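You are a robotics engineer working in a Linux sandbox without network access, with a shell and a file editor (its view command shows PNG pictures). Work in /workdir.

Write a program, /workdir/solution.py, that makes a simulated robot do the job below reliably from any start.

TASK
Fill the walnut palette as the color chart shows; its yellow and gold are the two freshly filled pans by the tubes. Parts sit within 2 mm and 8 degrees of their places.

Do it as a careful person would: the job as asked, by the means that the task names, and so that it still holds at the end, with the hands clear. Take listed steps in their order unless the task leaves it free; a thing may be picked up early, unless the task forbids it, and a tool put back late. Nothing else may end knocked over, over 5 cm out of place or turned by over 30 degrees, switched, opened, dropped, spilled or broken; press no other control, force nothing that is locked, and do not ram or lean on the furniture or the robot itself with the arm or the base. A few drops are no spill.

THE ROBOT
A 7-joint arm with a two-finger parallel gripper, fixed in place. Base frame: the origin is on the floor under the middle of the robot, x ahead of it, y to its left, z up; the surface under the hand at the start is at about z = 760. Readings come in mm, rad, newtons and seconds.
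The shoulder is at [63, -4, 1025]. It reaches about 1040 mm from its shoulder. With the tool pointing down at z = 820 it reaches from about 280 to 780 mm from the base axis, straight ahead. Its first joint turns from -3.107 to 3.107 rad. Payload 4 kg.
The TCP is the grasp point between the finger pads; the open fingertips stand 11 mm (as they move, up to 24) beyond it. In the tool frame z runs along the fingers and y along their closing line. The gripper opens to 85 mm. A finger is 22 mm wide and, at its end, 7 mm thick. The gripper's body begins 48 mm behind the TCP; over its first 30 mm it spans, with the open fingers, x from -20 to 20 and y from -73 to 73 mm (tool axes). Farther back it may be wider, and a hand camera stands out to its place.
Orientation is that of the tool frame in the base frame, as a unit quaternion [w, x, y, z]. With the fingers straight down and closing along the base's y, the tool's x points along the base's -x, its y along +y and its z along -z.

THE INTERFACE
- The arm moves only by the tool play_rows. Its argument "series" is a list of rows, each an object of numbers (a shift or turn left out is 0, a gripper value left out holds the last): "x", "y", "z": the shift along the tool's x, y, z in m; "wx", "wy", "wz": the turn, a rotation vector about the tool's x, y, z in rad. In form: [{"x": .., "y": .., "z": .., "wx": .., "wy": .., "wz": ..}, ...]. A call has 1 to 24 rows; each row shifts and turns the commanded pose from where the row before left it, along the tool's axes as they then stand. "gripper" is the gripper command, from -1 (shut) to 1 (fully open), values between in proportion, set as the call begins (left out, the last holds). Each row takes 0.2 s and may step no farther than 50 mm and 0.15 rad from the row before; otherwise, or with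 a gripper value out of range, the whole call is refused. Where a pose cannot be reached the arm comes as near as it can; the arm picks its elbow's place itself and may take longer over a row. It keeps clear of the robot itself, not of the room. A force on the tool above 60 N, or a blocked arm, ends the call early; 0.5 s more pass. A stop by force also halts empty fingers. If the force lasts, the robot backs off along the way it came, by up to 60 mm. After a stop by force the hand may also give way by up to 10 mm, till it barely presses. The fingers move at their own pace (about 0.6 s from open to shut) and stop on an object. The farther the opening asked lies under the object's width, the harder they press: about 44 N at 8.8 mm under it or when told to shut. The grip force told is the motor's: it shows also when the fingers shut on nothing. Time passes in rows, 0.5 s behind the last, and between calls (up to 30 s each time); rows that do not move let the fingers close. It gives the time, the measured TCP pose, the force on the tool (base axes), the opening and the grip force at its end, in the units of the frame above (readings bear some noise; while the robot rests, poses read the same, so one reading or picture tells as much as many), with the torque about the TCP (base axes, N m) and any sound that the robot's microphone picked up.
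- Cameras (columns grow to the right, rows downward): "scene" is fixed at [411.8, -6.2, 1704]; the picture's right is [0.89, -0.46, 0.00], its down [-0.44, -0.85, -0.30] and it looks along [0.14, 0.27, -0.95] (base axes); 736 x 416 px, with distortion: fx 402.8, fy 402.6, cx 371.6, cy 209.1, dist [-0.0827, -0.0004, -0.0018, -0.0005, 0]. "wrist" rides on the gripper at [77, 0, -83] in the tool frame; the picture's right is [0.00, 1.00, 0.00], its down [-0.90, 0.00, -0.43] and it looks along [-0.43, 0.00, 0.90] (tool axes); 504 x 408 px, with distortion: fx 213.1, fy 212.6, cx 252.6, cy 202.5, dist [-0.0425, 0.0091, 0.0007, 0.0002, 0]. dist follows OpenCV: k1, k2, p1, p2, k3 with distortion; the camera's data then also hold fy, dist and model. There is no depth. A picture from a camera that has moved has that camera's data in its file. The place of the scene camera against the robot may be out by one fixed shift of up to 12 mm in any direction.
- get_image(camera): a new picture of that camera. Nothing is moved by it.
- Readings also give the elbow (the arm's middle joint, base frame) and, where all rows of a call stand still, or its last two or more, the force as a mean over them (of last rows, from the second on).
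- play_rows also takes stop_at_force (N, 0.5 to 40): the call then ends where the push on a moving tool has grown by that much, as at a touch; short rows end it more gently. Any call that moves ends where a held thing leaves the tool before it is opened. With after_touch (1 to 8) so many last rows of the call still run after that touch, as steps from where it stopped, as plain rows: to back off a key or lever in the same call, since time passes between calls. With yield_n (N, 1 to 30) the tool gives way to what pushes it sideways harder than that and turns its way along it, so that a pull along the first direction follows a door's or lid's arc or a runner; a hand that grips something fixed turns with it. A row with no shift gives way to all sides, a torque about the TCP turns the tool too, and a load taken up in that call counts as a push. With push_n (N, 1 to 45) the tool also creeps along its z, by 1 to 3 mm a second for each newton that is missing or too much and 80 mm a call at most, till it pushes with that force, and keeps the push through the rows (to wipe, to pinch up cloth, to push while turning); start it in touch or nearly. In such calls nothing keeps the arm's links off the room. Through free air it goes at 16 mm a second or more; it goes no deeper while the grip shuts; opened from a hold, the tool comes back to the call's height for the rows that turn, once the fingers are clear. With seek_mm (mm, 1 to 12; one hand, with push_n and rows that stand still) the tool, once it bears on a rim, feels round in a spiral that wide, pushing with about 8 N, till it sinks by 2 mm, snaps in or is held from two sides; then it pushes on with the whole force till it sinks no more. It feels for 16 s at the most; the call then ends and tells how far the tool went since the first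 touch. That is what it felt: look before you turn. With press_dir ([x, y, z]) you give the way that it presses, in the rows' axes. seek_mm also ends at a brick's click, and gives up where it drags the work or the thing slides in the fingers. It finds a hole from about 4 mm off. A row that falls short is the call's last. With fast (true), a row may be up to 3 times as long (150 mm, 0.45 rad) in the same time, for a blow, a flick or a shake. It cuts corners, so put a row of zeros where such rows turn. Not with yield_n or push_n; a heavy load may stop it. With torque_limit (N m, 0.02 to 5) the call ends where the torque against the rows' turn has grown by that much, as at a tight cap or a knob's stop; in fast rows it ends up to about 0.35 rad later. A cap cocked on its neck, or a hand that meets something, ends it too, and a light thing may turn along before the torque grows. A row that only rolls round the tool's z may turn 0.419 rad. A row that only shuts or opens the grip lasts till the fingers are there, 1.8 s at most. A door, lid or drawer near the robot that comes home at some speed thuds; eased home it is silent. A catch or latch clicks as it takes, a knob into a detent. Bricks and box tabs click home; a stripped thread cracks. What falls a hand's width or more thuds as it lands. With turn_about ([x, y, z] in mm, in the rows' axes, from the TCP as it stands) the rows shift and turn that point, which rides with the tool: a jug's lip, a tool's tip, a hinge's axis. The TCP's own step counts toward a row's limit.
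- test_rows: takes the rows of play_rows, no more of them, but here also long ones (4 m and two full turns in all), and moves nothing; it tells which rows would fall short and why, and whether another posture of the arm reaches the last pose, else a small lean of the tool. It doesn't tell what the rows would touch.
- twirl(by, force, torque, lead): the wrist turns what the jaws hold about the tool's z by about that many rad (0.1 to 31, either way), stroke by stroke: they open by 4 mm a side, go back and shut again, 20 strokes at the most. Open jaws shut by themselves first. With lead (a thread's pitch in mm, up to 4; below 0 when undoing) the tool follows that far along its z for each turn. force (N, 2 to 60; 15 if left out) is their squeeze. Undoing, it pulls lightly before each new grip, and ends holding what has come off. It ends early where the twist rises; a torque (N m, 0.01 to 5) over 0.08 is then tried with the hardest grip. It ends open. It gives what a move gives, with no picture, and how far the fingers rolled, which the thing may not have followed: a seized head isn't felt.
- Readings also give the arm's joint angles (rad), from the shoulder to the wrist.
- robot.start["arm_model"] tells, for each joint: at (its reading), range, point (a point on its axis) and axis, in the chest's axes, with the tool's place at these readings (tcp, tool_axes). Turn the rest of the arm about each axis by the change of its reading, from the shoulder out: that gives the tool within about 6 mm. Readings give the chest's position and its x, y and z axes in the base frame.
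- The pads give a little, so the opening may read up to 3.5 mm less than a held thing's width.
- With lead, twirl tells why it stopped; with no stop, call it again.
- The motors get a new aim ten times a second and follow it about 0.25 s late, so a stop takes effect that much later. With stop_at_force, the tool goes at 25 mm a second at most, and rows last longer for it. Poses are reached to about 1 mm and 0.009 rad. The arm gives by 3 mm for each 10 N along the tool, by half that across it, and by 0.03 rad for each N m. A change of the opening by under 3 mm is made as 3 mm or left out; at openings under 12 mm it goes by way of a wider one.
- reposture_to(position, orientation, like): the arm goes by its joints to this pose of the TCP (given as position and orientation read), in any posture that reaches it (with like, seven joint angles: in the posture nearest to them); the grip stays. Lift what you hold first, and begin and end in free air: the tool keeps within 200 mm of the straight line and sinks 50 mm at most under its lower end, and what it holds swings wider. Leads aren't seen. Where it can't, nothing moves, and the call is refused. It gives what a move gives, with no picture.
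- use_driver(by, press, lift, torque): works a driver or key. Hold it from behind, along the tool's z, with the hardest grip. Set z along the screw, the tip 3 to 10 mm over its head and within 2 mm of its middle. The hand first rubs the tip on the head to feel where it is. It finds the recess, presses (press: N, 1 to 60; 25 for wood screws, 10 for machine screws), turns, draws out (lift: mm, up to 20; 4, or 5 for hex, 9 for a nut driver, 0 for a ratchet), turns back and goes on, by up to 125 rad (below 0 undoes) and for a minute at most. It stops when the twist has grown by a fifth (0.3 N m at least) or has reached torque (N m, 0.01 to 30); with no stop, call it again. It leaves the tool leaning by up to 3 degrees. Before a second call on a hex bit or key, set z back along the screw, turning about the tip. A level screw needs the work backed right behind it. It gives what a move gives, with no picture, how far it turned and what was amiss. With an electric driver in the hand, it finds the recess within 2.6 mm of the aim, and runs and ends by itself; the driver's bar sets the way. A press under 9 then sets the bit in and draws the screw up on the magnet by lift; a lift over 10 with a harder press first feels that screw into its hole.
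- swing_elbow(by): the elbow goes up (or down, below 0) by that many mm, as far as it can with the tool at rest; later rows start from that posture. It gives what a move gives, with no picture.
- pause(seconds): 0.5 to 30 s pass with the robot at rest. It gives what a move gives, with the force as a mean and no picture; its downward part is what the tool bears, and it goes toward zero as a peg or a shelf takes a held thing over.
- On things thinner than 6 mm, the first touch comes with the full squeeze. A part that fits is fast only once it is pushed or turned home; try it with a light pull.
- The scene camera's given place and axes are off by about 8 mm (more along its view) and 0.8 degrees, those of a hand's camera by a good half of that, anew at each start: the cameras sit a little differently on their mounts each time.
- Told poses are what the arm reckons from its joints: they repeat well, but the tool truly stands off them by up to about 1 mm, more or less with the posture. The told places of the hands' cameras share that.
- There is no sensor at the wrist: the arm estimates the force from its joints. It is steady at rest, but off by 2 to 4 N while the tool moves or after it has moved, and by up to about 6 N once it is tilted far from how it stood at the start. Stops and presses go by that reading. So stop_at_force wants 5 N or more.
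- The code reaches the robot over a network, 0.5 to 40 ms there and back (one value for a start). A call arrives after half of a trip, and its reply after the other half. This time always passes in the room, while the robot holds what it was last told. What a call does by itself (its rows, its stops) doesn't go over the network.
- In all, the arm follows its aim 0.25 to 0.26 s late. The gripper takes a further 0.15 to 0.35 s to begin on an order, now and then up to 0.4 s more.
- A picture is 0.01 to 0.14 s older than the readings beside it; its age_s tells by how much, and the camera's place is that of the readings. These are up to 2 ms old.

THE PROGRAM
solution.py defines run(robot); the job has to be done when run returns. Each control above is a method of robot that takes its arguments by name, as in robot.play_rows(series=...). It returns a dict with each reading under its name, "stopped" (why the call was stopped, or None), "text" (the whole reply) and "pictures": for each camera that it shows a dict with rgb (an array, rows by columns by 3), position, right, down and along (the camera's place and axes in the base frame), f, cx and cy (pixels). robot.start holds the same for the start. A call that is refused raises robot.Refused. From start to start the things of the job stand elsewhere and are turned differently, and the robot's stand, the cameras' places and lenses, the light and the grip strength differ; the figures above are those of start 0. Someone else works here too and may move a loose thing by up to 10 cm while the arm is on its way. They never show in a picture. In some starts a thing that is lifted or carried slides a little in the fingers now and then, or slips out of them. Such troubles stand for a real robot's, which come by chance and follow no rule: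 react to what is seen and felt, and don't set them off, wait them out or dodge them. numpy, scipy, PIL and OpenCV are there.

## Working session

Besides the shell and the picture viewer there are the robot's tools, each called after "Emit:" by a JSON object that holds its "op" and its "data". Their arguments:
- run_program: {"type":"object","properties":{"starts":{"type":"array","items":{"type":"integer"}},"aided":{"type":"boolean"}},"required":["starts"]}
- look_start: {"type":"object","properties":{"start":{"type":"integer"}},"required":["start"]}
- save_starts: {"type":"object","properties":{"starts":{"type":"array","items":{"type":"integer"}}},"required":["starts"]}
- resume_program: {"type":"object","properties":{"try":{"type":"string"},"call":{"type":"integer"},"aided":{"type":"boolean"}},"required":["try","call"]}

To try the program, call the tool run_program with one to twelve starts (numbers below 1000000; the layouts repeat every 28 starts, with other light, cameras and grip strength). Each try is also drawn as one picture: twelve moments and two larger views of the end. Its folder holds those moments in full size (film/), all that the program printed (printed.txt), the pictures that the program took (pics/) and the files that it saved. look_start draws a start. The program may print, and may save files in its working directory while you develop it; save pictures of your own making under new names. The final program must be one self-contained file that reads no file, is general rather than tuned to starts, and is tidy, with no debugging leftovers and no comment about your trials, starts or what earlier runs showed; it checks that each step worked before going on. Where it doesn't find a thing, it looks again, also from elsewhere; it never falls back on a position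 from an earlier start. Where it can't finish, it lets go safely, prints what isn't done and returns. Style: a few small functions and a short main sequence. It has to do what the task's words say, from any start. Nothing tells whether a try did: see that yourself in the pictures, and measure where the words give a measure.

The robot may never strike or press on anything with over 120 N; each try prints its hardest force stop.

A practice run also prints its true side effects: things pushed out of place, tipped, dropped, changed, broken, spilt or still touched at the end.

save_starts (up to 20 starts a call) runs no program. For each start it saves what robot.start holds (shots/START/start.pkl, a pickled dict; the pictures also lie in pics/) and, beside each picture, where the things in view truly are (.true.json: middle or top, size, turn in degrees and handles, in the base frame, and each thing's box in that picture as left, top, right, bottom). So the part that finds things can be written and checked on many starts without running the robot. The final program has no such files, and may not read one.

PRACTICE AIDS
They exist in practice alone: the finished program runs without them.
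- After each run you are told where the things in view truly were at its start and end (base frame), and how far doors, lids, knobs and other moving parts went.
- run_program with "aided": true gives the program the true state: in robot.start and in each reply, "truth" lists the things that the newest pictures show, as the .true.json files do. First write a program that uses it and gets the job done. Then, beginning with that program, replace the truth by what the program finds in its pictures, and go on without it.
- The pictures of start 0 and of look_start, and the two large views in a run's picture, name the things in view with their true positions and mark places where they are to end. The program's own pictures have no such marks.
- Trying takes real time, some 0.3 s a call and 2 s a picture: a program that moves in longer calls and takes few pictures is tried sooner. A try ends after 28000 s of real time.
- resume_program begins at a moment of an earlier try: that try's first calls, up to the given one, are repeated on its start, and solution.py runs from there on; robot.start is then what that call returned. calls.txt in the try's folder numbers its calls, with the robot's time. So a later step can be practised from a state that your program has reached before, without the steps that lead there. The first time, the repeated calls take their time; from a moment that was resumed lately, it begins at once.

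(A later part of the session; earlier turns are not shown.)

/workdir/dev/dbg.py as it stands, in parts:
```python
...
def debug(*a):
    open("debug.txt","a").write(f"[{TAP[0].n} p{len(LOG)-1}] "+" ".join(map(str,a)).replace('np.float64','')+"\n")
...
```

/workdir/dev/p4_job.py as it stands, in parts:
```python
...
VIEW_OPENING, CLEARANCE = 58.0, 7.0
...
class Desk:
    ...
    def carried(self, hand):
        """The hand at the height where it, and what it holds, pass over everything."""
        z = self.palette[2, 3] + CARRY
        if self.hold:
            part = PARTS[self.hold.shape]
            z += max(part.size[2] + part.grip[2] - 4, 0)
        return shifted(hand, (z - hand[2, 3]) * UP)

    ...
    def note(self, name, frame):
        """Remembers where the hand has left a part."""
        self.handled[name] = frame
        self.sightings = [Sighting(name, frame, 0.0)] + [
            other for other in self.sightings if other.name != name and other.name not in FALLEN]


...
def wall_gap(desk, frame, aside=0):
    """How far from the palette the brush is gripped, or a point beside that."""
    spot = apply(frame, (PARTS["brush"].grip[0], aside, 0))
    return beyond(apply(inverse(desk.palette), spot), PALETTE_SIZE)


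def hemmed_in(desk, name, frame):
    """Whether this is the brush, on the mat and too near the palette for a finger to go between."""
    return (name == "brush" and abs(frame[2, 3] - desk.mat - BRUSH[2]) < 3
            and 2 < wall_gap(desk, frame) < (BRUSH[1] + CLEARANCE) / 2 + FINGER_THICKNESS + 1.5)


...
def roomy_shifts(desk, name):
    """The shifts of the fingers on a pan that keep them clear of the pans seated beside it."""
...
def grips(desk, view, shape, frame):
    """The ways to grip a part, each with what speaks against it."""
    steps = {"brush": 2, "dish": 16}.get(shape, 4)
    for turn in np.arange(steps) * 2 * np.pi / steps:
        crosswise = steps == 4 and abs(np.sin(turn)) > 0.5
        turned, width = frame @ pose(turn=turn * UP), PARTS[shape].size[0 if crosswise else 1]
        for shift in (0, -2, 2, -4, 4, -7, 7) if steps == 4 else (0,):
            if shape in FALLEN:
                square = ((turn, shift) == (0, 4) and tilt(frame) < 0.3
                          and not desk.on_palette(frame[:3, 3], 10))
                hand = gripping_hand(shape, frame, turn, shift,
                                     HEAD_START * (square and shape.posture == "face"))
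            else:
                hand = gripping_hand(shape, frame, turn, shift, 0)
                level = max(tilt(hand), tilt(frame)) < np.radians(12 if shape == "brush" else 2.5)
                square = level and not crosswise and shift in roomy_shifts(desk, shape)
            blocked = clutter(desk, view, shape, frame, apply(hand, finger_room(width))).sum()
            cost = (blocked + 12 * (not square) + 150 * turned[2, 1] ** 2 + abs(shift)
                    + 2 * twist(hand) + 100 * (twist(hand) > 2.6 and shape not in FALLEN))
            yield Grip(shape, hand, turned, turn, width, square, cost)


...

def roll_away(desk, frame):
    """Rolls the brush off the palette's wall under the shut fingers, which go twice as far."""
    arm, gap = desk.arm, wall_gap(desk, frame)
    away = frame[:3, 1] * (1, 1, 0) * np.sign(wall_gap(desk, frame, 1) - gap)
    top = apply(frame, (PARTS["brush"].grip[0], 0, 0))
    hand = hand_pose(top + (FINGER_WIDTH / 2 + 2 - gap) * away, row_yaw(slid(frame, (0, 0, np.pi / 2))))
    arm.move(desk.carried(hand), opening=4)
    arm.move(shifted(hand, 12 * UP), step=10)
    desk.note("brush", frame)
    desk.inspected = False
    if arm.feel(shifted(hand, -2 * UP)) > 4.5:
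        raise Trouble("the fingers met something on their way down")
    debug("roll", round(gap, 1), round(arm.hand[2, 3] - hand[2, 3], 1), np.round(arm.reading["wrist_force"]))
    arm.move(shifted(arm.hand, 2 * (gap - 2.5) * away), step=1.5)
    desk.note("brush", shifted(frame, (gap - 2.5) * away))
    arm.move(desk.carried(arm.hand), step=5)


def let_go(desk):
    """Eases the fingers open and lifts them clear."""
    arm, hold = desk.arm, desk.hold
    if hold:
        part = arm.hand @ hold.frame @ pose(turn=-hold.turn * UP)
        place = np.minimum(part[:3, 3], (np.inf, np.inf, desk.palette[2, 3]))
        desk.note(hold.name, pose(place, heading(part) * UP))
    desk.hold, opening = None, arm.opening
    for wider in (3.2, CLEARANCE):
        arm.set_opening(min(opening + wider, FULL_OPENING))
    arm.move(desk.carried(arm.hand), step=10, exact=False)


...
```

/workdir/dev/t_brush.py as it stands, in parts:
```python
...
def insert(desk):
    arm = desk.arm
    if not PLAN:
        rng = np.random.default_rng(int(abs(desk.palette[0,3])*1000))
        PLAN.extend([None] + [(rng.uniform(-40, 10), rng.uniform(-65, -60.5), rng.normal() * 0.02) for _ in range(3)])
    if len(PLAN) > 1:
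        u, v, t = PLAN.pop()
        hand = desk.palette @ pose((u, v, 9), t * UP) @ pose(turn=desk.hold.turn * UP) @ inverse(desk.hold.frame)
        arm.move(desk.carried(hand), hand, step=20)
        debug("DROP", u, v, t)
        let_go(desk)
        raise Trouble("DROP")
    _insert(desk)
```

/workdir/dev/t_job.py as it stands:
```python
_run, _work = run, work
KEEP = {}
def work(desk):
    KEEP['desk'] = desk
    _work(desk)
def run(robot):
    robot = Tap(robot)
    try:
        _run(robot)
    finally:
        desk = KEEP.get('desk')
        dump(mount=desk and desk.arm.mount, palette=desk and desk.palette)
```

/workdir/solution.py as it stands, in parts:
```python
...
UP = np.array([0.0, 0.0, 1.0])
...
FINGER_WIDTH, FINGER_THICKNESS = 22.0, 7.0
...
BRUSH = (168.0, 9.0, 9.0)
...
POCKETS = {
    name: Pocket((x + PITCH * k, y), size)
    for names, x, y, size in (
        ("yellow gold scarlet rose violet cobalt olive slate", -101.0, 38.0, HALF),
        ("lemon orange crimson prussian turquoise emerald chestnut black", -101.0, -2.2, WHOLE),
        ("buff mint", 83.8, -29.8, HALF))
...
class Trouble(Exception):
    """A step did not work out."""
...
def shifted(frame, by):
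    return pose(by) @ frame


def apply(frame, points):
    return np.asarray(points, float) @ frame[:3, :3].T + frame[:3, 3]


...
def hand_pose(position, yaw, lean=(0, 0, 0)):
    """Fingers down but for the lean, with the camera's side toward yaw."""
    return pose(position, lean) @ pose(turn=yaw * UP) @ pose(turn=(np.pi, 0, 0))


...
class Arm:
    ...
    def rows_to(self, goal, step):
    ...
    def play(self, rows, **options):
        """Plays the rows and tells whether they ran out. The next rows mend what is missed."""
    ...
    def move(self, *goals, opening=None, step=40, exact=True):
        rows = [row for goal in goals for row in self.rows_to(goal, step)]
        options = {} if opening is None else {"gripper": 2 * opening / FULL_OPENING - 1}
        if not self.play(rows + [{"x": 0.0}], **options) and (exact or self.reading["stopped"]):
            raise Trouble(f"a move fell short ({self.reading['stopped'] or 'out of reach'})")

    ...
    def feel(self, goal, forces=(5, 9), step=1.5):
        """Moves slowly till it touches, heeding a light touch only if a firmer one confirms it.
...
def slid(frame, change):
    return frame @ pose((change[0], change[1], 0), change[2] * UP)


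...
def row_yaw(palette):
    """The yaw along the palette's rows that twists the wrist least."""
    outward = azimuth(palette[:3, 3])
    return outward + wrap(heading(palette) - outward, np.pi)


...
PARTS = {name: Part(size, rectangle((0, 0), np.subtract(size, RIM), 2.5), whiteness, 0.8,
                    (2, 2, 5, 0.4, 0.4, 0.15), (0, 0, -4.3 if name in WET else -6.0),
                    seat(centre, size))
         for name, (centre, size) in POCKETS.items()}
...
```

Emit:
{"op": "run_program", "data": {"starts": [2005,2004,2002], "aided": true}}

```text
start 2005: the program ran to its end; ended at 370 s after 304 calls; force stops 0; side effects: none; picture: runs/042_start2005/film.png
truly, at the start (base frame, mm): arylide yellow deep half pan middle [517.0, 408.0, 765.0], turned 132.0 degrees; quinacridone gold half pan middle [533.0, 367.0, 765.0], turned 95.0 degrees; scarlet half pan middle [640.0, 145.0, 771.0], turned -164.0 degrees; rose half pan middle [353.0, 360.0, 771.0], turned 42.0 degrees; violet half pan middle [720.0, 84.0, 771.0], turned 43.0 degrees; cobalt half pan middle [581.0, 77.0, 771.0], turned 135.0 degrees; olive half pan middle [366.0, 437.0, 771.0], turned 54.0 degrees; slate half pan middle [366.0, 297.0, 771.0], turned 105.0 degrees; lemon whole pan middle [718.0, 26.0, 769.0], turned -85.0 degrees; orange whole pan middle [398.0, 405.0, 771.0], turned 42.0 degrees; crimson whole pan middle [611.0, 102.0, 771.0], turned 48.0 degrees; prussian whole pan middle [321.0, 392.0, 771.0], turned 38.0 degrees; turquoise whole pan middle [552.0, 2.0, 771.0], turned 93.0 degrees; emerald whole pan middle [277.0, 273.0, 770.0], turned 43.0 degrees; chestnut whole pan middle [430.0, 374.0, 771.0], turned 36.0 degrees; black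 whole pan middle [643.0, 70.0, 771.0], turned 54.0 degrees
truly, at the end (base frame, mm): arylide yellow deep half pan middle [517.0, 408.0, 765.0], turned 132.0 degrees; quinacridone gold half pan middle [533.0, 367.0, 765.0], turned 95.0 degrees; scarlet half pan middle [640.0, 145.0, 771.0], turned -164.0 degrees; rose half pan middle [353.0, 360.0, 771.0], turned 42.0 degrees; violet half pan middle [720.0, 84.0, 771.0], turned 43.0 degrees; cobalt half pan middle [581.0, 77.0, 771.0], turned 135.0 degrees; slate half pan middle [366.0, 297.0, 771.0], turned 105.0 degrees; lemon whole pan middle [718.0, 26.0, 769.0], turned -85.0 degrees; orange whole pan middle [398.0, 405.0, 771.0], turned 42.0 degrees; crimson whole pan middle [611.0, 102.0, 771.0], turned 48.0 degrees; prussian whole pan middle [321.0, 392.0, 771.0], turned 38.0 degrees; turquoise whole pan middle [552.0, 2.0, 771.0], turned 93.0 degrees; emerald whole pan middle [276.0, 272.0, 770.0], turned 45.0 degrees; chestnut whole pan middle [430.0, 373.0, 771.0], turned 36.0 degrees; black whole pan middle [643.0, 70.0, 771.0], turned 54.0 degrees; buff half pan middle [385.0, 328.0, 771.0], turned 51.0 degrees
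brush: DROP
brush: a move fell short (stopped in row 3: the held thing left the tool; the commanded pose is now the measured one)
brush: a move fell short (stopped in row 3: the held thing left the tool; the commanded pose is now the measured one)
brush: DROP
brush: a move fell short (stopped in row 3: the held thing left the tool; the commanded pose is now the measured one)
brush: DROP
brush: a move fell short (stopped in row 3: the held thing left the tool; the commanded pose is now the measured one)
brush: a move fell short (stopped in row 3: the held thing left the tool; the commanded pose is now the measured one)
The palette is filled.

start 2004: the program ran to its end; ended at 388 s after 318 calls; force stops 0; side effects: none; picture: runs/042_start2004/film.png
truly, at the start (base frame, mm): arylide yellow deep half pan middle [541.0, -162.0, 765.0], turned 176.0 degrees; quinacridone gold half pan middle [560.0, -11.0, 765.0], turned 14.0 degrees; scarlet half pan middle [446.0, -310.0, 771.0], turned 66.0 degrees; rose half pan middle [404.0, 55.0, 771.0], turned -3.0 degrees; violet half pan middle [509.0, -415.0, 771.0], turned -142.0 degrees; cobalt half pan middle [287.0, -335.0, 770.0], turned 107.0 degrees; olive half pan middle [468.0, 100.0, 771.0], turned 9.0 degrees; slate half pan middle [323.0, 1.0, 771.0], turned 177.0 degrees; lemon whole pan middle [427.0, -417.0, 771.0], turned -1.0 degrees; orange whole pan middle [468.0, 55.0, 771.0], turned -3.0 degrees; crimson whole pan middle [404.0, -310.0, 771.0], turned 3.0 degrees; prussian whole pan middle [387.0, 119.0, 771.0], turned 117.0 degrees; turquoise whole pan middle [323.0, -384.0, 771.0], turned -50.0 degrees; emerald whole pan middle [316.0, 64.0, 771.0], turned 155.0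 degrees; chestnut whole pan middle [491.0, 15.0, 771.0], turned 163.0 degrees; black whole pan middle [404.0, -355.0, 771.0], turned 9.0 degrees
truly, at the end (base frame, mm): arylide yellow deep half pan middle [541.0, -162.0, 765.0], turned 176.0 degrees; quinacridone gold half pan middle [560.0, -11.0, 765.0], turned 14.0 degrees; scarlet half pan middle [446.0, -310.0, 771.0], turned 66.0 degrees; rose half pan middle [404.0, 55.0, 771.0], turned -3.0 degrees; violet half pan middle [509.0, -415.0, 771.0], turned -142.0 degrees; cobalt half pan middle [287.0, -334.0, 770.0], turned 104.0 degrees; olive half pan middle [468.0, 100.0, 771.0], turned 9.0 degrees; slate half pan middle [323.0, 1.0, 771.0], turned 177.0 degrees; lemon whole pan middle [427.0, -417.0, 771.0], turned -1.0 degrees; orange whole pan middle [468.0, 55.0, 771.0], turned -3.0 degrees; crimson whole pan middle [404.0, -310.0, 771.0], turned 3.0 degrees; prussian whole pan middle [387.0, 119.0, 771.0], turned 117.0 degrees; turquoise whole pan middle [323.0, -384.0, 771.0], turned -50.0 degrees; emerald whole pan middle [316.0, 64.0, 771.0], turned 155.0 degrees; chestnut whole pan middle [491.0, 15.0, 771.0], turned 163.0 degrees; black whole pan middle [404.0, -355.0, 771.0], turned 9.0 degrees
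brush: DROP
brush: a move fell short (stopped in row 3: the held thing left the tool; the commanded pose is now the measured one)
brush: DROP
brush: a move fell short (stopped in row 3: the held thing left the tool; the commanded pose is now the measured one)
brush: a move fell short (stopped in row 3: the held thing left the tool; the commanded pose is now the measured one)
brush: DROP
brush: a move fell short (stopped in row 3: the held thing left the tool; the commanded pose is now the measured one)
brush: a move fell short (stopped in row 3: the held thing left the tool; the commanded pose is now the measured one)
The palette is filled.

start 2002: the program ran to its end; ended at 722 s after 588 calls; force stops 0; side effects: none; picture: runs/042_start2002/film.png
truly, at the start (base frame, mm): arylide yellow deep half pan middle [415.0, 596.0, 765.0], turned 27.0 degrees; quinacridone gold half pan middle [522.0, 536.0, 765.0], turned 57.0 degrees; scarlet half pan middle [585.0, 288.0, 771.0], turned 46.0 degrees; rose half pan middle [282.0, 501.0, 771.0], turned 42.0 degrees; violet half pan middle [669.0, 260.0, 768.0], turned 141.0 degrees; cobalt half pan middle [494.0, 197.0, 771.0], turned 43.0 degrees; olive half pan middle [296.0, 578.0, 771.0], turned 54.0 degrees; slate half pan middle [254.0, 422.0, 771.0], turned -42.0 degrees; lemon whole pan middle [628.0, 190.0, 771.0], turned -16.0 degrees; orange whole pan middle [372.0, 564.0, 769.0], turned -93.0 degrees; crimson whole pan middle [540.0, 243.0, 771.0], turned 48.0 degrees; prussian whole pan middle [198.0, 536.0, 769.0], turned -151.0 degrees; turquoise whole pan middle [486.0, 141.0, 771.0], turned -84.0 degrees; emerald whole pan middle [206.0, 461.0, 771.0], turned -4.0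 degrees; chestnut whole pan middle [382.0, 516.0, 771.0], turned -130.0 degrees; black whole pan middle [572.0, 211.0, 771.0], turned 54.0 degrees
truly, at the end (base frame, mm): arylide yellow deep half pan middle [415.0, 596.0, 765.0], turned 27.0 degrees; quinacridone gold half pan middle [522.0, 536.0, 765.0], turned 57.0 degrees; scarlet half pan middle [586.0, 289.0, 771.0], turned 46.0 degrees; rose half pan middle [282.0, 502.0, 771.0], turned 42.0 degrees; violet half pan middle [670.0, 261.0, 768.0], turned 140.0 degrees; cobalt half pan middle [494.0, 197.0, 771.0], turned 43.0 degrees; olive half pan middle [296.0, 579.0, 771.0], turned 54.0 degrees; slate half pan middle [254.0, 422.0, 771.0], turned -42.0 degrees; lemon whole pan middle [628.0, 190.0, 771.0], turned -16.0 degrees; orange whole pan middle [373.0, 565.0, 768.0], turned -93.0 degrees; crimson whole pan middle [540.0, 243.0, 771.0], turned 48.0 degrees; prussian whole pan middle [198.0, 536.0, 768.0], turned -147.0 degrees; turquoise whole pan middle [486.0, 141.0, 771.0], turned -84.0 degrees; emerald whole pan middle [207.0, 461.0, 771.0], turned -4.0 degrees; chestnut whole pan middle [382.0, 516.0, 771.0], turned -130.0 degrees; black whole pan middle [572.0, 212.0, 771.0], turned 54.0 degrees
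brush: DROP
brush: the fingers met something on their way down
brush: the fingers met something on their way down
brush: the fingers met something on their way down
brush: the fingers met something on their way down
brush: the fingers met something on their way down
brush: the fingers met something on their way down
brush: the fingers met something on their way down
brush: the fingers met something on their way down
brush: the fingers met something on their way down
brush: the fingers met something on their way down
brush: DROP
brush: DROP
brush: a move fell short (stopped in row 2: the held thing left the tool; the commanded pose is now the measured one)
brush: its outline is not clear
brush: a move fell short (stopped in row 3: the held thing left the tool; the commanded pose is now the measured one)
The palette is filled.
```

```bash
cd /workdir; for s in 2005 2004 2002; do echo == $s; grep -v "follow\|\] brush " runs/042_start$s/debug.txt | cut -c1-130 | tail -n +6; done
```

```text
== 2005
[44 p18] measure brush [423.1 176.2 782.4] 0.1 0.97 1
[44 p18] grip brush 0.0 [-12.    0.   -7.5] True 3 0
[49 p18] held [12.1  0.5 -7.8] 8.8
[51 p18] DROP -36.220889001281606 -64.10092997202325 -0.008599488069166798
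[54 p18] TROUBLE brush DROP
[70 p24] sight brush ('brush', 0.0, array([0., 0.]))
[74 p26] measure brush [448.5 218.3 776.1] 0.1 0.8 1
[78 p26] roll 9.3 -0.3 [-2. -0.  8.]
[80 p26]   !! play_rows stopped in row 3: the held thing left the tool; the commanded pose is now the measured one
[80 p26] TROUBLE brush a move fell short (stopped in row 3: the held thing left the tool; the commanded pose is now the measured o
[96 p32] sight brush ('brush', 0.0, array([0., 0.]))
[100 p34] measure brush [444.6 214.4 776.2] 0.6 0.78 1
[104 p34] roll 14.4 -0.3 [0. 1. 4.]
[106 p34]   !! play_rows stopped in row 3: the held thing left the tool; the commanded pose is now the measured one
[106 p34] TROUBLE brush a move fell short (stopped in row 3: the held thing left the tool; the commanded pose is now the measured 
[122 p40] sight brush ('brush', 0.0, array([0., 0.]))
[126 p42] measure brush [433.6 203.7 775.6] 0.4 1.0 1
[126 p42] grip brush 0.0 [-12.    0.   -7.5] True 3 0
[131 p42] held [11.7  0.3 -6.9] 8.8
[133 p42] DROP -16.481379018184803 -64.73096355708161 0.0019069256854904496
[136 p42] TROUBLE brush DROP
[152 p48] sight brush ('brush', 0.0, array([0., 0.]))
[156 p50] measure brush [463.  203.1 776. ] 0.4 0.78 1
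[160 p50] roll 9.2 -0.2 [-2. -1.  6.]
[164 p51] sight brush ('brush', 0.0, array([0., 0.]))
[168 p53] measure brush [458.2 198.3 776.5] 0.7 0.92 1
[172 p53] roll 15.9 -0.1 [-1.  2.  5.]
[174 p53]   !! play_rows stopped in row 3: the held thing left the tool; the commanded pose is now the measured one
[174 p53] TROUBLE brush a move fell short (stopped in row 3: the held thing left the tool; the commanded pose is now the measured 
[190 p59] sight brush ('brush', 0.0, array([0., 0.]))
[194 p61] measure brush [450.  190.1 775.5] 0.0 0.98 1
[194 p61] grip brush 0.0 [-12.   -0.   -7.5] True 3 0
[199 p61] held [12.2 -0.1 -7.2] 8.8
[201 p61] DROP -18.78447347444075 -63.623304365754365 0.008930989620130284
[204 p61] TROUBLE brush DROP
[220 p67] sight brush ('brush', 0.0, array([0., 0.]))
[224 p69] measure brush [461.3 206.4 775.9] 0.1 0.77 1
[228 p69] roll 8.6 -0.5 [-0. -1.  7.]
[230 p69]   !! play_rows stopped in row 3: the held thing left the tool; the commanded pose is now the measured one
[230 p69] TROUBLE brush a move fell short (stopped in row 3: the held thing left the tool; the commanded pose is now the measured 
[246 p75] sight brush ('brush', 0.0, array([0., 0.]))
[250 p77] measure brush [457.4 202.5 776.5] 0.5 0.8 1
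[254 p77] roll 13.8 -0.2 [ 1. -1.  7.]
[256 p77]   !! play_rows stopped in row 3: the held thing left the tool; the commanded pose is now the measured one
[256 p77] TROUBLE brush a move fell short (stopped in row 3: the held thing left the tool; the commanded pose is now the measured 
[272 p83] sight brush ('brush', 0.0, array([0., 0.]))
[276 p85] measure brush [452.2 197.  775.9] 0.2 1.0 1
[276 p85] grip brush 0.0 [-12.    0.   -7.5] True 3 0
[281 p85] held [12.  -0.3 -7.1] 8.8
[284 p86] drift brush 0.05 1.0 8 true []
[287 p86] insert brush [-0.2 -0.   0.1] 3.0 [-0.  0.  0.]
[292 p87] seated brush [ 0.1 -0.   0. ] 1.0 32
[298 p90] seated brush [-0.  -0.1  0. ] 1.0 21
== 2004
[40 p16] sight brush ('brush', (0.9), array([0., 0.]))
[44 p18] measure brush [ 323.2 -125.   782.7] 0.1 0.95 1
[44 p18] grip brush 0.0 [-12.   -0.   -7.5] True 2 0
[49 p18] held [11.7 -0.  -7.8] 8.7
[51 p18] DROP -34.61466272838641 -63.369966747213624 -0.037961743221142145
[54 p18] TROUBLE brush DROP
[70 p24] sight brush ('brush', 0.0, array([0., 0.]))
[74 p26] measure brush [ 372.2 -115.4  776.3] 0.3 0.77 1
[78 p26] roll 7.6 -0.3 [1. 1. 6.]
[80 p26]   !! play_rows stopped in row 3: the held thing left the tool; the commanded pose is now the measured one
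[80 p26] TROUBLE brush a move fell short (stopped in row 3: the held thing left the tool; the commanded pose is now the measured o
[96 p32] sight brush ('brush', 0.0, array([0., 0.]))
[100 p34] measure brush [ 367.6 -115.4  776. ] 0.1 0.89 1
[104 p34] roll 12.2 -0.1 [-2.  2.  8.]
[108 p35] sight brush ('brush', 0.0, array([0., 0.]))
[112 p37] measure brush [ 358.7 -115.1  775.7] 0.0 1.0 1
[112 p37] grip brush 0.0 [-12.    0.   -7.5] True 3 0
[119 p37] held [11.9  0.2 -6.7] 8.7
[121 p37] DROP -37.31173474102406 -62.73150646654571 0.026202036517025747
[124 p37] TROUBLE brush DROP
[140 p43] sight brush ('brush', 0.0, array([0., 0.]))
[144 p45] measure brush [ 373.  -112.2  776.2] 0.1 0.82 1
[148 p45] roll 7.9 -0.2 [-1.  2.  4.]
[150 p45]   !! play_rows stopped in row 3: the held thing left the tool; the commanded pose is now the measured one
[150 p45] TROUBLE brush a move fell short (stopped in row 3: the held thing left the tool; the commanded pose is now the measured 
[166 p51] sight brush ('brush', 0.0, array([0., 0.]))
[170 p53] measure brush [ 368.5 -112.3  776.3] 0.6 0.88 1
[174 p53] roll 11.9 -0.5 [0. 2. 5.]
[176 p53]   !! play_rows stopped in row 3: the held thing left the tool; the commanded pose is now the measured one
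[176 p53] TROUBLE brush a move fell short (stopped in row 3: the held thing left the tool; the commanded pose is now the measured 
[192 p59] sight brush ('brush', 0.0, array([0., 0.]))
[196 p61] measure brush [ 359.7 -112.6  775.4] 0.0 1.0 1
[196 p61] grip brush 0.0 [-12.    0.   -7.5] True 2 0
[201 p61] held [11.5 -0.3 -6.8] 8.7
[203 p61] DROP -30.348490409249948 -61.51843969253084 0.024223558882340544
[206 p61] TROUBLE brush DROP
[222 p67] sight brush ('brush', 0.0, array([0., 0.]))
[226 p69] measure brush [ 373.8 -119.5  776.2] 0.0 0.84 1
[230 p69] roll 7.0 -0.3 [-0.  1.  1.]
[234 p70] sight brush ('brush', 0.0, array([0., 0.]))
[238 p72] measure brush [ 373.7 -119.8  776.1] 0.1 0.82 1
[242 p72] roll 7.1 -0.2 [-0. -0.  4.]
[244 p72]   !! play_rows stopped in row 3: the held thing left the tool; the commanded pose is now the measured one
[244 p72] TROUBLE brush a move fell short (stopped in row 3: the held thing left the tool; the commanded pose is now the measured 
[260 p78] sight brush ('brush', 0.0, array([0., 0.]))
[264 p80] measure brush [ 369.1 -119.7  776.1] 0.2 0.84 1
[268 p80] roll 11.6 -0.3 [ 1. -0.  8.]
[270 p80]   !! play_rows stopped in row 3: the held thing left the tool; the commanded pose is now the measured one
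[270 p80] TROUBLE brush a move fell short (stopped in row 3: the held thing left the tool; the commanded pose is now the measured 
[286 p86] sight brush ('brush', 0.0, array([0., 0.]))
[290 p88] measure brush [ 359.9 -119.9  775.7] 0.0 0.99 1
[290 p88] grip brush 0.0 [-12.    0.   -7.5] True 2 0
[295 p88] held [11.6 -0.3 -7.2] 8.7
[298 p89] drift brush 0.05 1.0 10 true []
[301 p89] insert brush [-0.1  0.1 -0.2] 3.4 [1. 2. 1.]
[306 p90] seated brush [-0.   0.1  0. ] 1.0 32
[312 p93] seated brush [ 0.  -0.3  0. ] 1.0 20
== 2002
[40 p16] sight brush ('brush', (1.0), array([0., 0.]))
[44 p18] measure brush [353.3 315.6 781.5] 1.6 0.99 1
[44 p18] grip brush 3.1 [12.  -0.  -7.5] True 3 0
[49 p18] held [-11.9  -0.7  -7.5] 8.8
[51 p18] DROP -37.903501649733585 -61.17206415987611 0.009141010249558521
[54 p18] TROUBLE brush DROP
[70 p24] sight brush ('brush', 0.0, array([0., 0.]))
[74 p26] measure brush [380.5 361.4 775. ] 3.9 0.69 1
[77 p26] roll 6.3 -1.2 [ 1. -1.  4.]
[81 p27] sight brush ('brush', 0.0, array([0., 0.]))
[85 p29] measure brush [377.3 358.2 774.8] 4.2 0.67 1
[89 p29] roll 11.0 -1.0 [-0. -2.  5.]
[93 p30] sight brush ('brush', 0.0, array([0., 0.]))
[97 p32] measure brush [372.2 353.5 774.7] 2.6 0.93 1
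[97 p32] grip brush 3.1 [12.   0.  -7.5] True 3 0
[102 p32] touched 8.002013561159856
[102 p32] TROUBLE brush the fingers met something on their way down
[118 p38] sight brush ('brush', 0.0, array([0., 0.]))
[122 p40] measure brush [372.3 353.3 774.3] 2.6 0.98 1
[122 p40] grip brush 3.1 [12.   0.  -7.5] True 3 0
[127 p40] touched 8.43698459585994
[127 p40] TROUBLE brush the fingers met something on their way down
[143 p46] sight brush ('brush', 0.0, array([0., 0.]))
[147 p48] measure brush [372.2 353.5 775.1] 2.9 0.97 1
[147 p48] grip brush 3.1 [12.   0.  -7.5] True 3 0
[152 p48] touched 7.323629999996456
[152 p48] TROUBLE brush the fingers met something on their way down
[168 p54] sight brush ('brush', 0.0, array([0., 0.]))
[172 p56] measure brush [372.5 353.6 774.5] 2.4 0.94 1
[172 p56] grip brush 3.1 [12.   0.  -7.5] True 3 0
[177 p56] touched 8.251499686721559
[177 p56] TROUBLE brush the fingers met something on their way down
[193 p62] sight brush ('brush', 0.0, array([0., 0.]))
[197 p64] measure brush [372.3 353.5 774.4] 2.2 0.97 1
[197 p64] grip brush 3.1 [12.   0.  -7.5] True 3 0
[202 p64] touched 8.207008355565677
[202 p64] TROUBLE brush the fingers met something on their way down
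[218 p70] sight brush ('brush', 0.0, array([0., 0.]))
[222 p72] measure brush [372.4 353.7 774.5] 2.1 0.95 1
[222 p72] grip brush 3.1 [12.   0.  -7.5] True 3 0
[227 p72] touched 8.357757403831556
[227 p72] TROUBLE brush the fingers met something on their way down
[243 p78] sight brush ('brush', 0.0, array([0., 0.]))
[247 p80] measure brush [372.4 353.6 774.8] 2.8 0.94 1
[247 p80] grip brush 3.1 [12.   0.  -7.5] True 3 0
[252 p80] touched 7.668417085757142
[252 p80] TROUBLE brush the fingers met something on their way down
[268 p86] sight brush ('brush', 0.0, array([0., 0.]))
[272 p88] measure brush [372.7 353.6 774.2] 2.2 0.98 1
[272 p88] grip brush 3.1 [12.   0.  -7.5] True 3 0
[277 p88] touched 8.677045452206016
[277 p88] TROUBLE brush the fingers met something on their way down
[293 p94] sight brush ('brush', 0.0, array([0., 0.]))
[297 p96] measure brush [372.4 353.8 774.7] 2.6 0.93 1
[297 p96] grip brush 3.1 [12.   0.  -7.5] True 3 0
[302 p96] touched 7.940864572580608
[302 p96] TROUBLE brush the fingers met something on their way down
[318 p102] sight brush ('brush', 0.0, array([0., 0.]))
[322 p104] measure brush [372.6 353.8 774.5] 2.0 0.98 1
[322 p104] grip brush 3.1 [12.   0.  -7.5] True 3 0
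[327 p104] touched 5.639818672289607
[327 p104] TROUBLE brush the fingers met something on their way down
[343 p110] sight brush ('brush', 0.0, array([0., 0.]))
[347 p112] measure brush [372.8 353.8 774.4] 2.2 0.97 1
[347 p112] grip brush 3.1 [12.   0.  -7.5] True 3 0
[353 p112] held [-12.8   0.2  -6.4] 8.8
[355 p112] DROP -37.63022647229719 -60.95593595709584 0.021314342954619057
[358 p112] TROUBLE brush DROP
[374 p118] sight brush ('brush', 0.0, array([0., 0.]))
[378 p120] measure brush [383.5 365.4 775. ] 3.8 0.69 1
[381 p120] roll 6.0 -1.2 [-1. -0.  4.]
[385 p121] sight brush ('brush', 0.0, array([0., 0.]))
[389 p123] measure brush [381.8 363.5 774.8] 3.6 0.72 1
[393 p123] roll 8.6 -0.7 [ 0. -2.  2.]
[397 p124] sight brush ('brush', 0.0, array([0., 0.]))
[401 p126] measure brush [381.7 363.7 775.1] 4.1 0.68 1
[404 p126] roll 8.6 -1.6 [ 0. -2.  4.]
[408 p127] sight brush ('brush', 0.0, array([0., 0.]))
[412 p129] measure brush [378.9 360.6 774.7] 3.2 0.78 1
[416 p129] roll 12.5 -0.7 [-1. -0.  3.]
[420 p130] sight brush ('brush', 0.0, array([0., 0.]))
[424 p132] measure brush [372.  354.2 774.4] 2.4 0.93 1
[424 p132] grip brush 3.1 [12.   0.  -7.5] True 3 0
[429 p132] held [-12.6  -0.5  -7.5] 8.8
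[431 p132] DROP -38.99209695267046 -64.50267540891025 0.03819155065225843
[434 p132] TROUBLE brush DROP
[450 p138] sight brush ('brush', 0.0, array([0., 0.]))
[454 p140] measure brush [380.8 364.7 774.9] 3.3 0.8 1
[458 p140] roll 8.7 -1.4 [-1. -1.  4.]
[460 p140]   !! play_rows stopped in row 2: the held thing left the tool; the commanded pose is now the measured one
[460 p140] TROUBLE brush a move fell short (stopped in row 2: the held thing left the tool; the commanded pose is now the measured
[476 p146] sight brush ('brush', 0.0, array([0., 0.]))
[480 p148] measure brush [377.5 361.5 774.7] 2.9 0.82 1
[484 p148] roll 13.3 -0.7 [0. 0. 3.]
[488 p149] sight brush ('brush', 0.0, array([0., 0.]))
[492 p151] measure brush [374.5 361.5 769.9] 11.1 0.73 1
[492 p151] TROUBLE brush its outline is not clear
[530 p168] sight brush ('brush', (1.5), array([0., 0.]))
[534 p170] measure brush [376.3 359.6 774.1] 1.9 0.86 1
[538 p170] roll 15.3 -0.2 [-1. -1.  8.]
[540 p170]   !! play_rows stopped in row 3: the held thing left the tool; the commanded pose is now the measured one
[540 p170] TROUBLE brush a move fell short (stopped in row 3: the held thing left the tool; the commanded pose is now the measured
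[556 p176] sight brush ('brush', 0.0, array([0., 0.]))
[560 p178] measure brush [366.3 349.9 774.2] 1.9 0.99 1
[560 p178] grip brush 3.1 [12.  -0.  -7.5] True 3 0
[565 p178] held [-12.2  -0.3  -7.1] 8.8
[568 p179] drift brush 0.0 0.0 0 true []
[571 p179] insert brush [-0.  -0.1 -0.4] 4.3 [ 1. -1.  1.]
[576 p180] seated brush [ 1.  -0.2 -0. ] 0.88 32
[582 p183] seated brush [ 0.  -0.4  0. ] 1.0 20
```

```bash
cd /workdir; python3 - <<'E'
p='/workdir/dev/p4_job.py'; s=open(p).read()
a=s.index('def roll_away'); b=s.index('def let_go')
s=s[:a]+'''def roll_away(desk, frame):
    """Rolls the brush off the palette's wall under the shut fingers, which go twice as far."""
    arm, gap = desk.arm, wall_gap(desk, frame)
    away = frame[:3, 1] * (1, 1, 0) * np.sign(wall_gap(desk, frame, 1) - gap)
    tips = apply(frame, (PARTS["brush"].grip[0], 0, -3)) + (FINGER_WIDTH / 2 + 2 - gap) * away
    hand = hand_pose(tips, row_yaw(slid(frame, (0, 0, np.pi / 2))))
    rolled = min(gap - 2.5, 10) * away
    arm.move(desk.carried(hand), opening=4)
    arm.move(shifted(hand, 15 * UP), step=10)
    desk.note("brush", shifted(frame, rolled))
    desk.inspected = False
    if arm.feel(hand) > 6:
        raise Trouble("the fingers met something on their way down")
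    debug("roll", round(gap, 1), round(arm.hand[2, 3] - hand[2, 3], 1), np.round(arm.reading["wrist_force"]))
    arm.play(arm.rows_to(shifted(arm.hand, 2 * rolled), 1.5), stop_at_force=15)
    arm.move(desk.carried(arm.hand), step=5)


'''+s[b:]
s=s.replace('''            and 2 < wall_gap(desk, frame) < (BRUSH[1] + CLEARANCE) / 2 + FINGER_THICKNESS + 1.5)''','''            and 2 < wall_gap(desk, frame) < 21)''')
s=s.replace('''    steps = {"brush": 2, "dish": 16}.get(shape, 4)
''','''    steps, shifts = {"brush": (2, (0, -16, 16)), "dish": (16, (0,))}.get(
        shape, (4, (0, -2, 2, -4, 4, -7, 7)))
''')
s=s.replace('''        for shift in (0, -2, 2, -4, 4, -7, 7) if steps == 4 else (0,):
''','''        for shift in shifts:
''')
s=s.replace('''                square = level and not crosswise and shift in roomy_shifts(desk, shape)
''','''                roomy = shape not in POCKETS or shift in roomy_shifts(desk, shape)
                square = level and roomy and not crosswise
''')
open(p,'w').write(s)
E
cd dev; sed -i 's/rng.uniform(-65, -60.5), rng.normal() \* 0.02) for _ in range(3)\])/rng.uniform(-66, -60.2), rng.normal() * 0.02) for _ in range(2)] + [(rng.uniform(-60, 30), rng.uniform(-100, -75), rng.normal() * 0.25) for _ in range(2)])/' t_brush.py; cat t_brush.py;  cat p[0-9]_*.py dbg.py t_job.py t_brush.py > ../solution.py
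```

```text
JOB = ("brush",)
ATTEMPTS = 30
_insert = insert
PLAN = []
def insert(desk):
    arm = desk.arm
    if not PLAN:
        rng = np.random.default_rng(int(abs(desk.palette[0,3])*1000))
        PLAN.extend([None] + [(rng.uniform(-40, 10), rng.uniform(-66, -60.2), rng.normal() * 0.02) for _ in range(2)] + [(rng.uniform(-60, 30), rng.uniform(-100, -75), rng.normal() * 0.25) for _ in range(2)])
    if len(PLAN) > 1:
        u, v, t = PLAN.pop()
        hand = desk.palette @ pose((u, v, 9), t * UP) @ pose(turn=desk.hold.turn * UP) @ inverse(desk.hold.frame)
        arm.move(desk.carried(hand), hand, step=20)
        debug("DROP", u, v, t)
        let_go(desk)
        raise Trouble("DROP")
    _insert(desk)
```

Emit:
{"op": "run_program", "data": {"starts": [2002,2003,2006,2007], "aided": true}}

```text
start 2002: the program ran to its end; ended at 525 s after 435 calls; force stops 0; side effects: none; picture: runs/043_start2002/film.png
truly, at the start (base frame, mm): arylide yellow deep half pan middle [415.0, 596.0, 765.0], turned 27.0 degrees; quinacridone gold half pan middle [522.0, 536.0, 765.0], turned 57.0 degrees; scarlet half pan middle [585.0, 288.0, 771.0], turned 46.0 degrees; rose half pan middle [282.0, 501.0, 771.0], turned 42.0 degrees; violet half pan middle [669.0, 260.0, 768.0], turned 141.0 degrees; cobalt half pan middle [494.0, 197.0, 771.0], turned 43.0 degrees; olive half pan middle [296.0, 578.0, 771.0], turned 54.0 degrees; slate half pan middle [254.0, 422.0, 771.0], turned -42.0 degrees; lemon whole pan middle [628.0, 190.0, 771.0], turned -16.0 degrees; orange whole pan middle [372.0, 564.0, 769.0], turned -93.0 degrees; crimson whole pan middle [540.0, 243.0, 771.0], turned 48.0 degrees; prussian whole pan middle [198.0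, 536.0, 769.0], turned -151.0 degrees; turquoise whole pan middle [486.0, 141.0, 771.0], turned -84.0 degrees; emerald whole pan middle [206.0, 461.0, 771.0], turned -4.0 degrees; chestnut whole pan middle [382.0, 516.0, 771.0], turned -130.0 degrees; black whole pan middle [572.0, 211.0, 771.0], turned 54.0 degrees
truly, at the end (base frame, mm): arylide yellow deep half pan middle [415.0, 596.0, 765.0], turned 27.0 degrees; quinacridone gold half pan middle [522.0, 536.0, 765.0], turned 57.0 degrees; scarlet half pan middle [585.0, 289.0, 771.0], turned 46.0 degrees; rose half pan middle [282.0, 501.0, 771.0], turned 42.0 degrees; violet half pan middle [669.0, 261.0, 768.0], turned 141.0 degrees; cobalt half pan middle [494.0, 197.0, 771.0], turned 43.0 degrees; olive half pan middle [296.0, 578.0, 771.0], turned 54.0 degrees; slate half pan middle [254.0, 422.0, 771.0], turned -42.0 degrees; lemon whole pan middle [628.0, 190.0, 771.0], turned -16.0 degrees; orange whole pan middle [372.0, 565.0, 769.0], turned -93.0 degrees; crimson whole pan middle [540.0, 243.0, 771.0], turned 48.0 degrees; prussian whole pan middle [198.0, 536.0, 768.0], turned -148.0 degrees; turquoise whole pan middle [486.0, 141.0, 771.0], turned -84.0 degrees; emerald whole pan middle [206.0, 461.0, 771.0], turned -4.0 degrees; chestnut whole pan middle [382.0, 516.0, 771.0], turned -130.0 degrees; black whole pan middle [572.0, 211.0, 771.0], turned 54.0 degrees
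brush: DROP
brush: DROP
brush: DROP
brush: a move fell short (stopped in row 4: the held thing left the tool; the commanded pose is now the measured one)
brush: a move fell short (stopped in row 3: the held thing left the tool; the commanded pose is now the measured one)
brush: a move fell short (stopped in row 3: the held thing left the tool; the commanded pose is now the measured one)
brush: DROP
brush: a move fell short (stopped in row 3: the held thing left the tool; the commanded pose is now the measured one)
brush: a move fell short (stopped in row 3: the held thing left the tool; the commanded pose is now the measured one)
brush: a move fell short (stopped in row 3: the held thing left the tool; the commanded pose is now the measured one)
brush: the fingers met something on their way down
brush: it is not seen in its place
brush: the fingers met something on their way down
brush: the fingers met something on their way down
The palette is filled.

start 2003: the program ran to its end; ended at 398 s after 334 calls; force stops 0; side effects: none; picture: runs/043_start2003/film.png
truly, at the start (base frame, mm): arylide yellow deep half pan middle [564.0, -38.0, 765.0], turned -144.0 degrees; quinacridone gold half pan middle [598.0, -90.0, 765.0], turned 12.0 degrees; scarlet half pan middle [468.0, -310.0, 771.0], turned 1.0 degrees; rose half pan middle [404.0, 55.0, 771.0], turned -3.0 degrees; violet half pan middle [455.0, -434.0, 769.0], turned -85.0 degrees; cobalt half pan middle [349.0, -275.0, 771.0], turned -170.0 degrees; olive half pan middle [497.0, 118.0, 771.0], turned -107.0 degrees; slate half pan middle [338.0, 10.0, 771.0], turned 2.0 degrees; lemon whole pan middle [368.0, -437.0, 769.0], turned 22.0 degrees; orange whole pan middle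 [468.0, 55.0, 771.0], turned -3.0 degrees; crimson whole pan middle [384.0, -316.0, 771.0], turned -23.0 degrees; prussian whole pan middle [406.0, 125.0, 771.0], turned 66.0 degrees; turquoise whole pan middle [302.0, -398.0, 771.0], turned -56.0 degrees; emerald whole pan middle [308.0, 74.0, 771.0], turned -4.0 degrees; chestnut whole pan middle [506.0, 11.0, 770.0], turned 161.0 degrees; black whole pan middle [404.0, -355.0, 771.0], turned 9.0 degrees
truly, at the end (base frame, mm): arylide yellow deep half pan middle [564.0, -38.0, 765.0], turned -144.0 degrees; quinacridone gold half pan middle [598.0, -90.0, 765.0], turned 12.0 degrees; scarlet half pan middle [468.0, -310.0, 771.0], turned 1.0 degrees; rose half pan middle [404.0, 55.0, 771.0], turned -3.0 degrees; violet half pan middle [455.0, -434.0, 769.0], turned -88.0 degrees; cobalt half pan middle [349.0, -275.0, 771.0], turned -170.0 degrees; olive half pan middle [497.0, 118.0, 771.0], turned -107.0 degrees; slate half pan middle [338.0, 10.0, 771.0], turned 2.0 degrees; lemon whole pan middle [368.0, -438.0, 769.0], turned 21.0 degrees; orange whole pan middle [468.0, 55.0, 771.0], turned -3.0 degrees; crimson whole pan middle [384.0, -316.0, 771.0], turned -23.0 degrees; prussian whole pan middle [406.0, 125.0, 771.0], turned 66.0 degrees; turquoise whole pan middle [302.0, -398.0, 771.0], turned -56.0 degrees; emerald whole pan middle [308.0, 74.0, 771.0], turned -4.0 degrees; chestnut whole pan middle [507.0, 11.0, 769.0], turned 162.0 degrees; black whole pan middle [404.0, -355.0, 771.0], turned 9.0 degrees
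brush: DROP
brush: DROP
brush: DROP
brush: a move fell short (stopped in row 3: the held thing left the tool; the commanded pose is now the measured one)
brush: a move fell short (stopped in row 3: the held thing left the tool; the commanded pose is now the measured one)
brush: DROP
brush: a move fell short (stopped in row 3: the held thing left the tool; the commanded pose is now the measured one)
brush: a move fell short (stopped in row 3: the held thing left the tool; the commanded pose is now the measured one)
brush: a move fell short (stopped in row 3: the held thing left the tool; the commanded pose is now the measured one)
The palette is filled.

start 2006: the program ran to its end; ended at 947 s after 711 calls; force stops 0; side effects: none; picture: runs/043_start2006/film.png
truly, at the start (base frame, mm): arylide yellow deep half pan middle [552.0, -59.0, 765.0], turned 128.0 degrees; quinacridone gold half pan middle [598.0, -140.0, 765.0], turned 12.0 degrees; scarlet half pan middle [495.0, -369.0, 771.0], turned 128.0 degrees; rose half pan middle [384.0, -5.0, 771.0], turned -50.0 degrees; violet half pan middle [470.0, -465.0, 771.0], turned 98.0 degrees; cobalt half pan middle [281.0, -378.0, 768.0], turned -70.0 degrees; olive half pan middle [495.0, 53.0, 771.0], turned -80.0 degrees; slate half pan middle [285.0, -28.0, 769.0], turned -179.0 degrees; lemon whole pan middle [376.0, -447.0, 771.0], turned -108.0 degrees; orange whole pan middle [468.0, 5.0, 771.0], turned -3.0 degrees; crimson whole pan middle [419.0, -364.0, 771.0], turned -101.0 degrees; prussian whole pan middle [442.0, 90.0, 769.0], turned -31.0 degrees; turquoise whole pan middle [338.0, -405.0, 771.0], turned -8.0 degrees; emerald whole pan middle [338.0, 5.0, 771.0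], turned 6.0 degrees; chestnut whole pan middle [468.0, -40.0, 771.0], turned -9.0 degrees; black whole pan middle [404.0, -405.0, 771.0], turned 9.0 degrees
truly, at the end (base frame, mm): arylide yellow deep half pan middle [552.0, -59.0, 765.0], turned 128.0 degrees; quinacridone gold half pan middle [598.0, -140.0, 765.0], turned 12.0 degrees; scarlet half pan middle [495.0, -369.0, 771.0], turned 128.0 degrees; rose half pan middle [384.0, -5.0, 771.0], turned -50.0 degrees; violet half pan middle [470.0, -465.0, 771.0], turned 98.0 degrees; cobalt half pan middle [281.0, -378.0, 768.0], turned -71.0 degrees; olive half pan middle [495.0, 53.0, 771.0], turned -80.0 degrees; slate half pan middle [285.0, -28.0, 768.0], turned 180.0 degrees; lemon whole pan middle [376.0, -447.0, 771.0], turned -108.0 degrees; orange whole pan middle [468.0, 5.0, 771.0], turned -3.0 degrees; crimson whole pan middle [419.0, -364.0, 771.0], turned -101.0 degrees; prussian whole pan middle [442.0, 90.0, 768.0], turned -30.0 degrees; turquoise whole pan middle [338.0, -405.0, 771.0], turned -8.0 degrees; emerald whole pan middle [338.0, 5.0, 771.0], turned 6.0 degrees; chestnut whole pan middle [468.0, -40.0, 771.0], turned -9.0 degrees; black whole pan middle [404.0, -405.0, 771.0], turned 9.0 degrees
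brush: DROP
brush: DROP
brush: the fingers met something on their way down
brush: DROP
brush: a move fell short (stopped in row 3: the held thing left the tool; the commanded pose is now the measured one)
brush: a move fell short (stopped in row 3: the held thing left the tool; the commanded pose is now the measured one)
brush: its outline is not clear
brush: a move fell short (stopped in row 3: the held thing left the tool; the commanded pose is now the measured one)
brush: DROP
brush: its outline is not clear
brush: its outline is not clear
brush: its outline is not clear
brush: its outline is not clear
brush: its outline is not clear
brush: its outline is not clear
brush: its outline is not clear
Not done: brush

start 2007: the program ran to its end; ended at 903 s after 680 calls; force stops 0; side effects: none; picture: runs/043_start2007/film.png
truly, at the start (base frame, mm): arylide yellow deep half pan middle [551.0, -50.0, 765.0], turned 9.0 degrees; quinacridone gold half pan middle [552.0, 43.0, 765.0], turned -6.0 degrees; scarlet half pan middle [510.0, -247.0, 765.0], turned 90.0 degrees; rose half pan middle [404.0, 105.0, 771.0], turned -3.0 degrees; violet half pan middle [472.0, -390.0, 768.0], turned 104.0 degrees; cobalt half pan middle [331.0, -234.0, 771.0], turned -41.0 degrees; olive half pan middle [499.0, 170.0, 771.0], turned -122.0 degrees; slate half pan middle [310.0, 65.0, 771.0], turned -63.0 degrees; lemon whole pan middle [404.0, -350.0, 771.0], turned 3.0 degrees; orange whole pan middle [468.0, 105.0, 771.0], turned -3.0 degrees; crimson whole pan middle [404.0, -260.0, 771.0], turned 3.0 degrees; prussian whole pan middle [354.0, 145.0, 771.0], turned 26.0 degrees; turquoise whole pan middle [280.0, -331.0, 769.0], turned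 -138.0 degrees; emerald whole pan middle [338.0, 105.0, 771.0], turned 6.0 degrees; chestnut whole pan middle [450.0, 66.0, 771.0], turned 83.0 degrees; black whole pan middle [404.0, -305.0, 771.0], turned 9.0 degrees
truly, at the end (base frame, mm): arylide yellow deep half pan middle [551.0, -50.0, 765.0], turned 9.0 degrees; quinacridone gold half pan middle [552.0, 43.0, 765.0], turned -6.0 degrees; scarlet half pan middle [510.0, -247.0, 765.0], turned 90.0 degrees; rose half pan middle [404.0, 105.0, 771.0], turned -3.0 degrees; violet half pan middle [474.0, -391.0, 768.0], turned 104.0 degrees; cobalt half pan middle [331.0, -234.0, 771.0], turned -41.0 degrees; slate half pan middle [310.0, 65.0, 771.0], turned -63.0 degrees; lemon whole pan middle [404.0, -350.0, 771.0], turned 3.0 degrees; orange whole pan middle [468.0, 105.0, 771.0], turned -3.0 degrees; crimson whole pan middle [404.0, -260.0, 771.0], turned 3.0 degrees; prussian whole pan middle [354.0, 145.0, 771.0], turned 26.0 degrees; turquoise whole pan middle [280.0, -331.0, 768.0], turned -139.0 degrees; emerald whole pan middle [338.0, 105.0, 771.0], turned 6.0 degrees; chestnut whole pan middle [450.0, 66.0, 771.0], turned 83.0 degrees; black whole pan middle [404.0, -305.0, 771.0], turned 9.0 degrees; buff half pan middle [404.0, 60.0, 771.0], turned 6.0 degrees
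brush: DROP
brush: its outline is not clear
brush: DROP
brush: DROP
brush: its outline is not clear
brush: the fingers met something on their way down
brush: DROP
brush: its outline is not clear
brush: its outline is not clear
brush: its outline is not clear
brush: its outline is not clear
brush: its outline is not clear
brush: its outline is not clear
brush: its outline is not clear
brush: a move fell short (stopped in row 3: the held thing left the tool; the commanded pose is now the measured one)
Not done: brush
```

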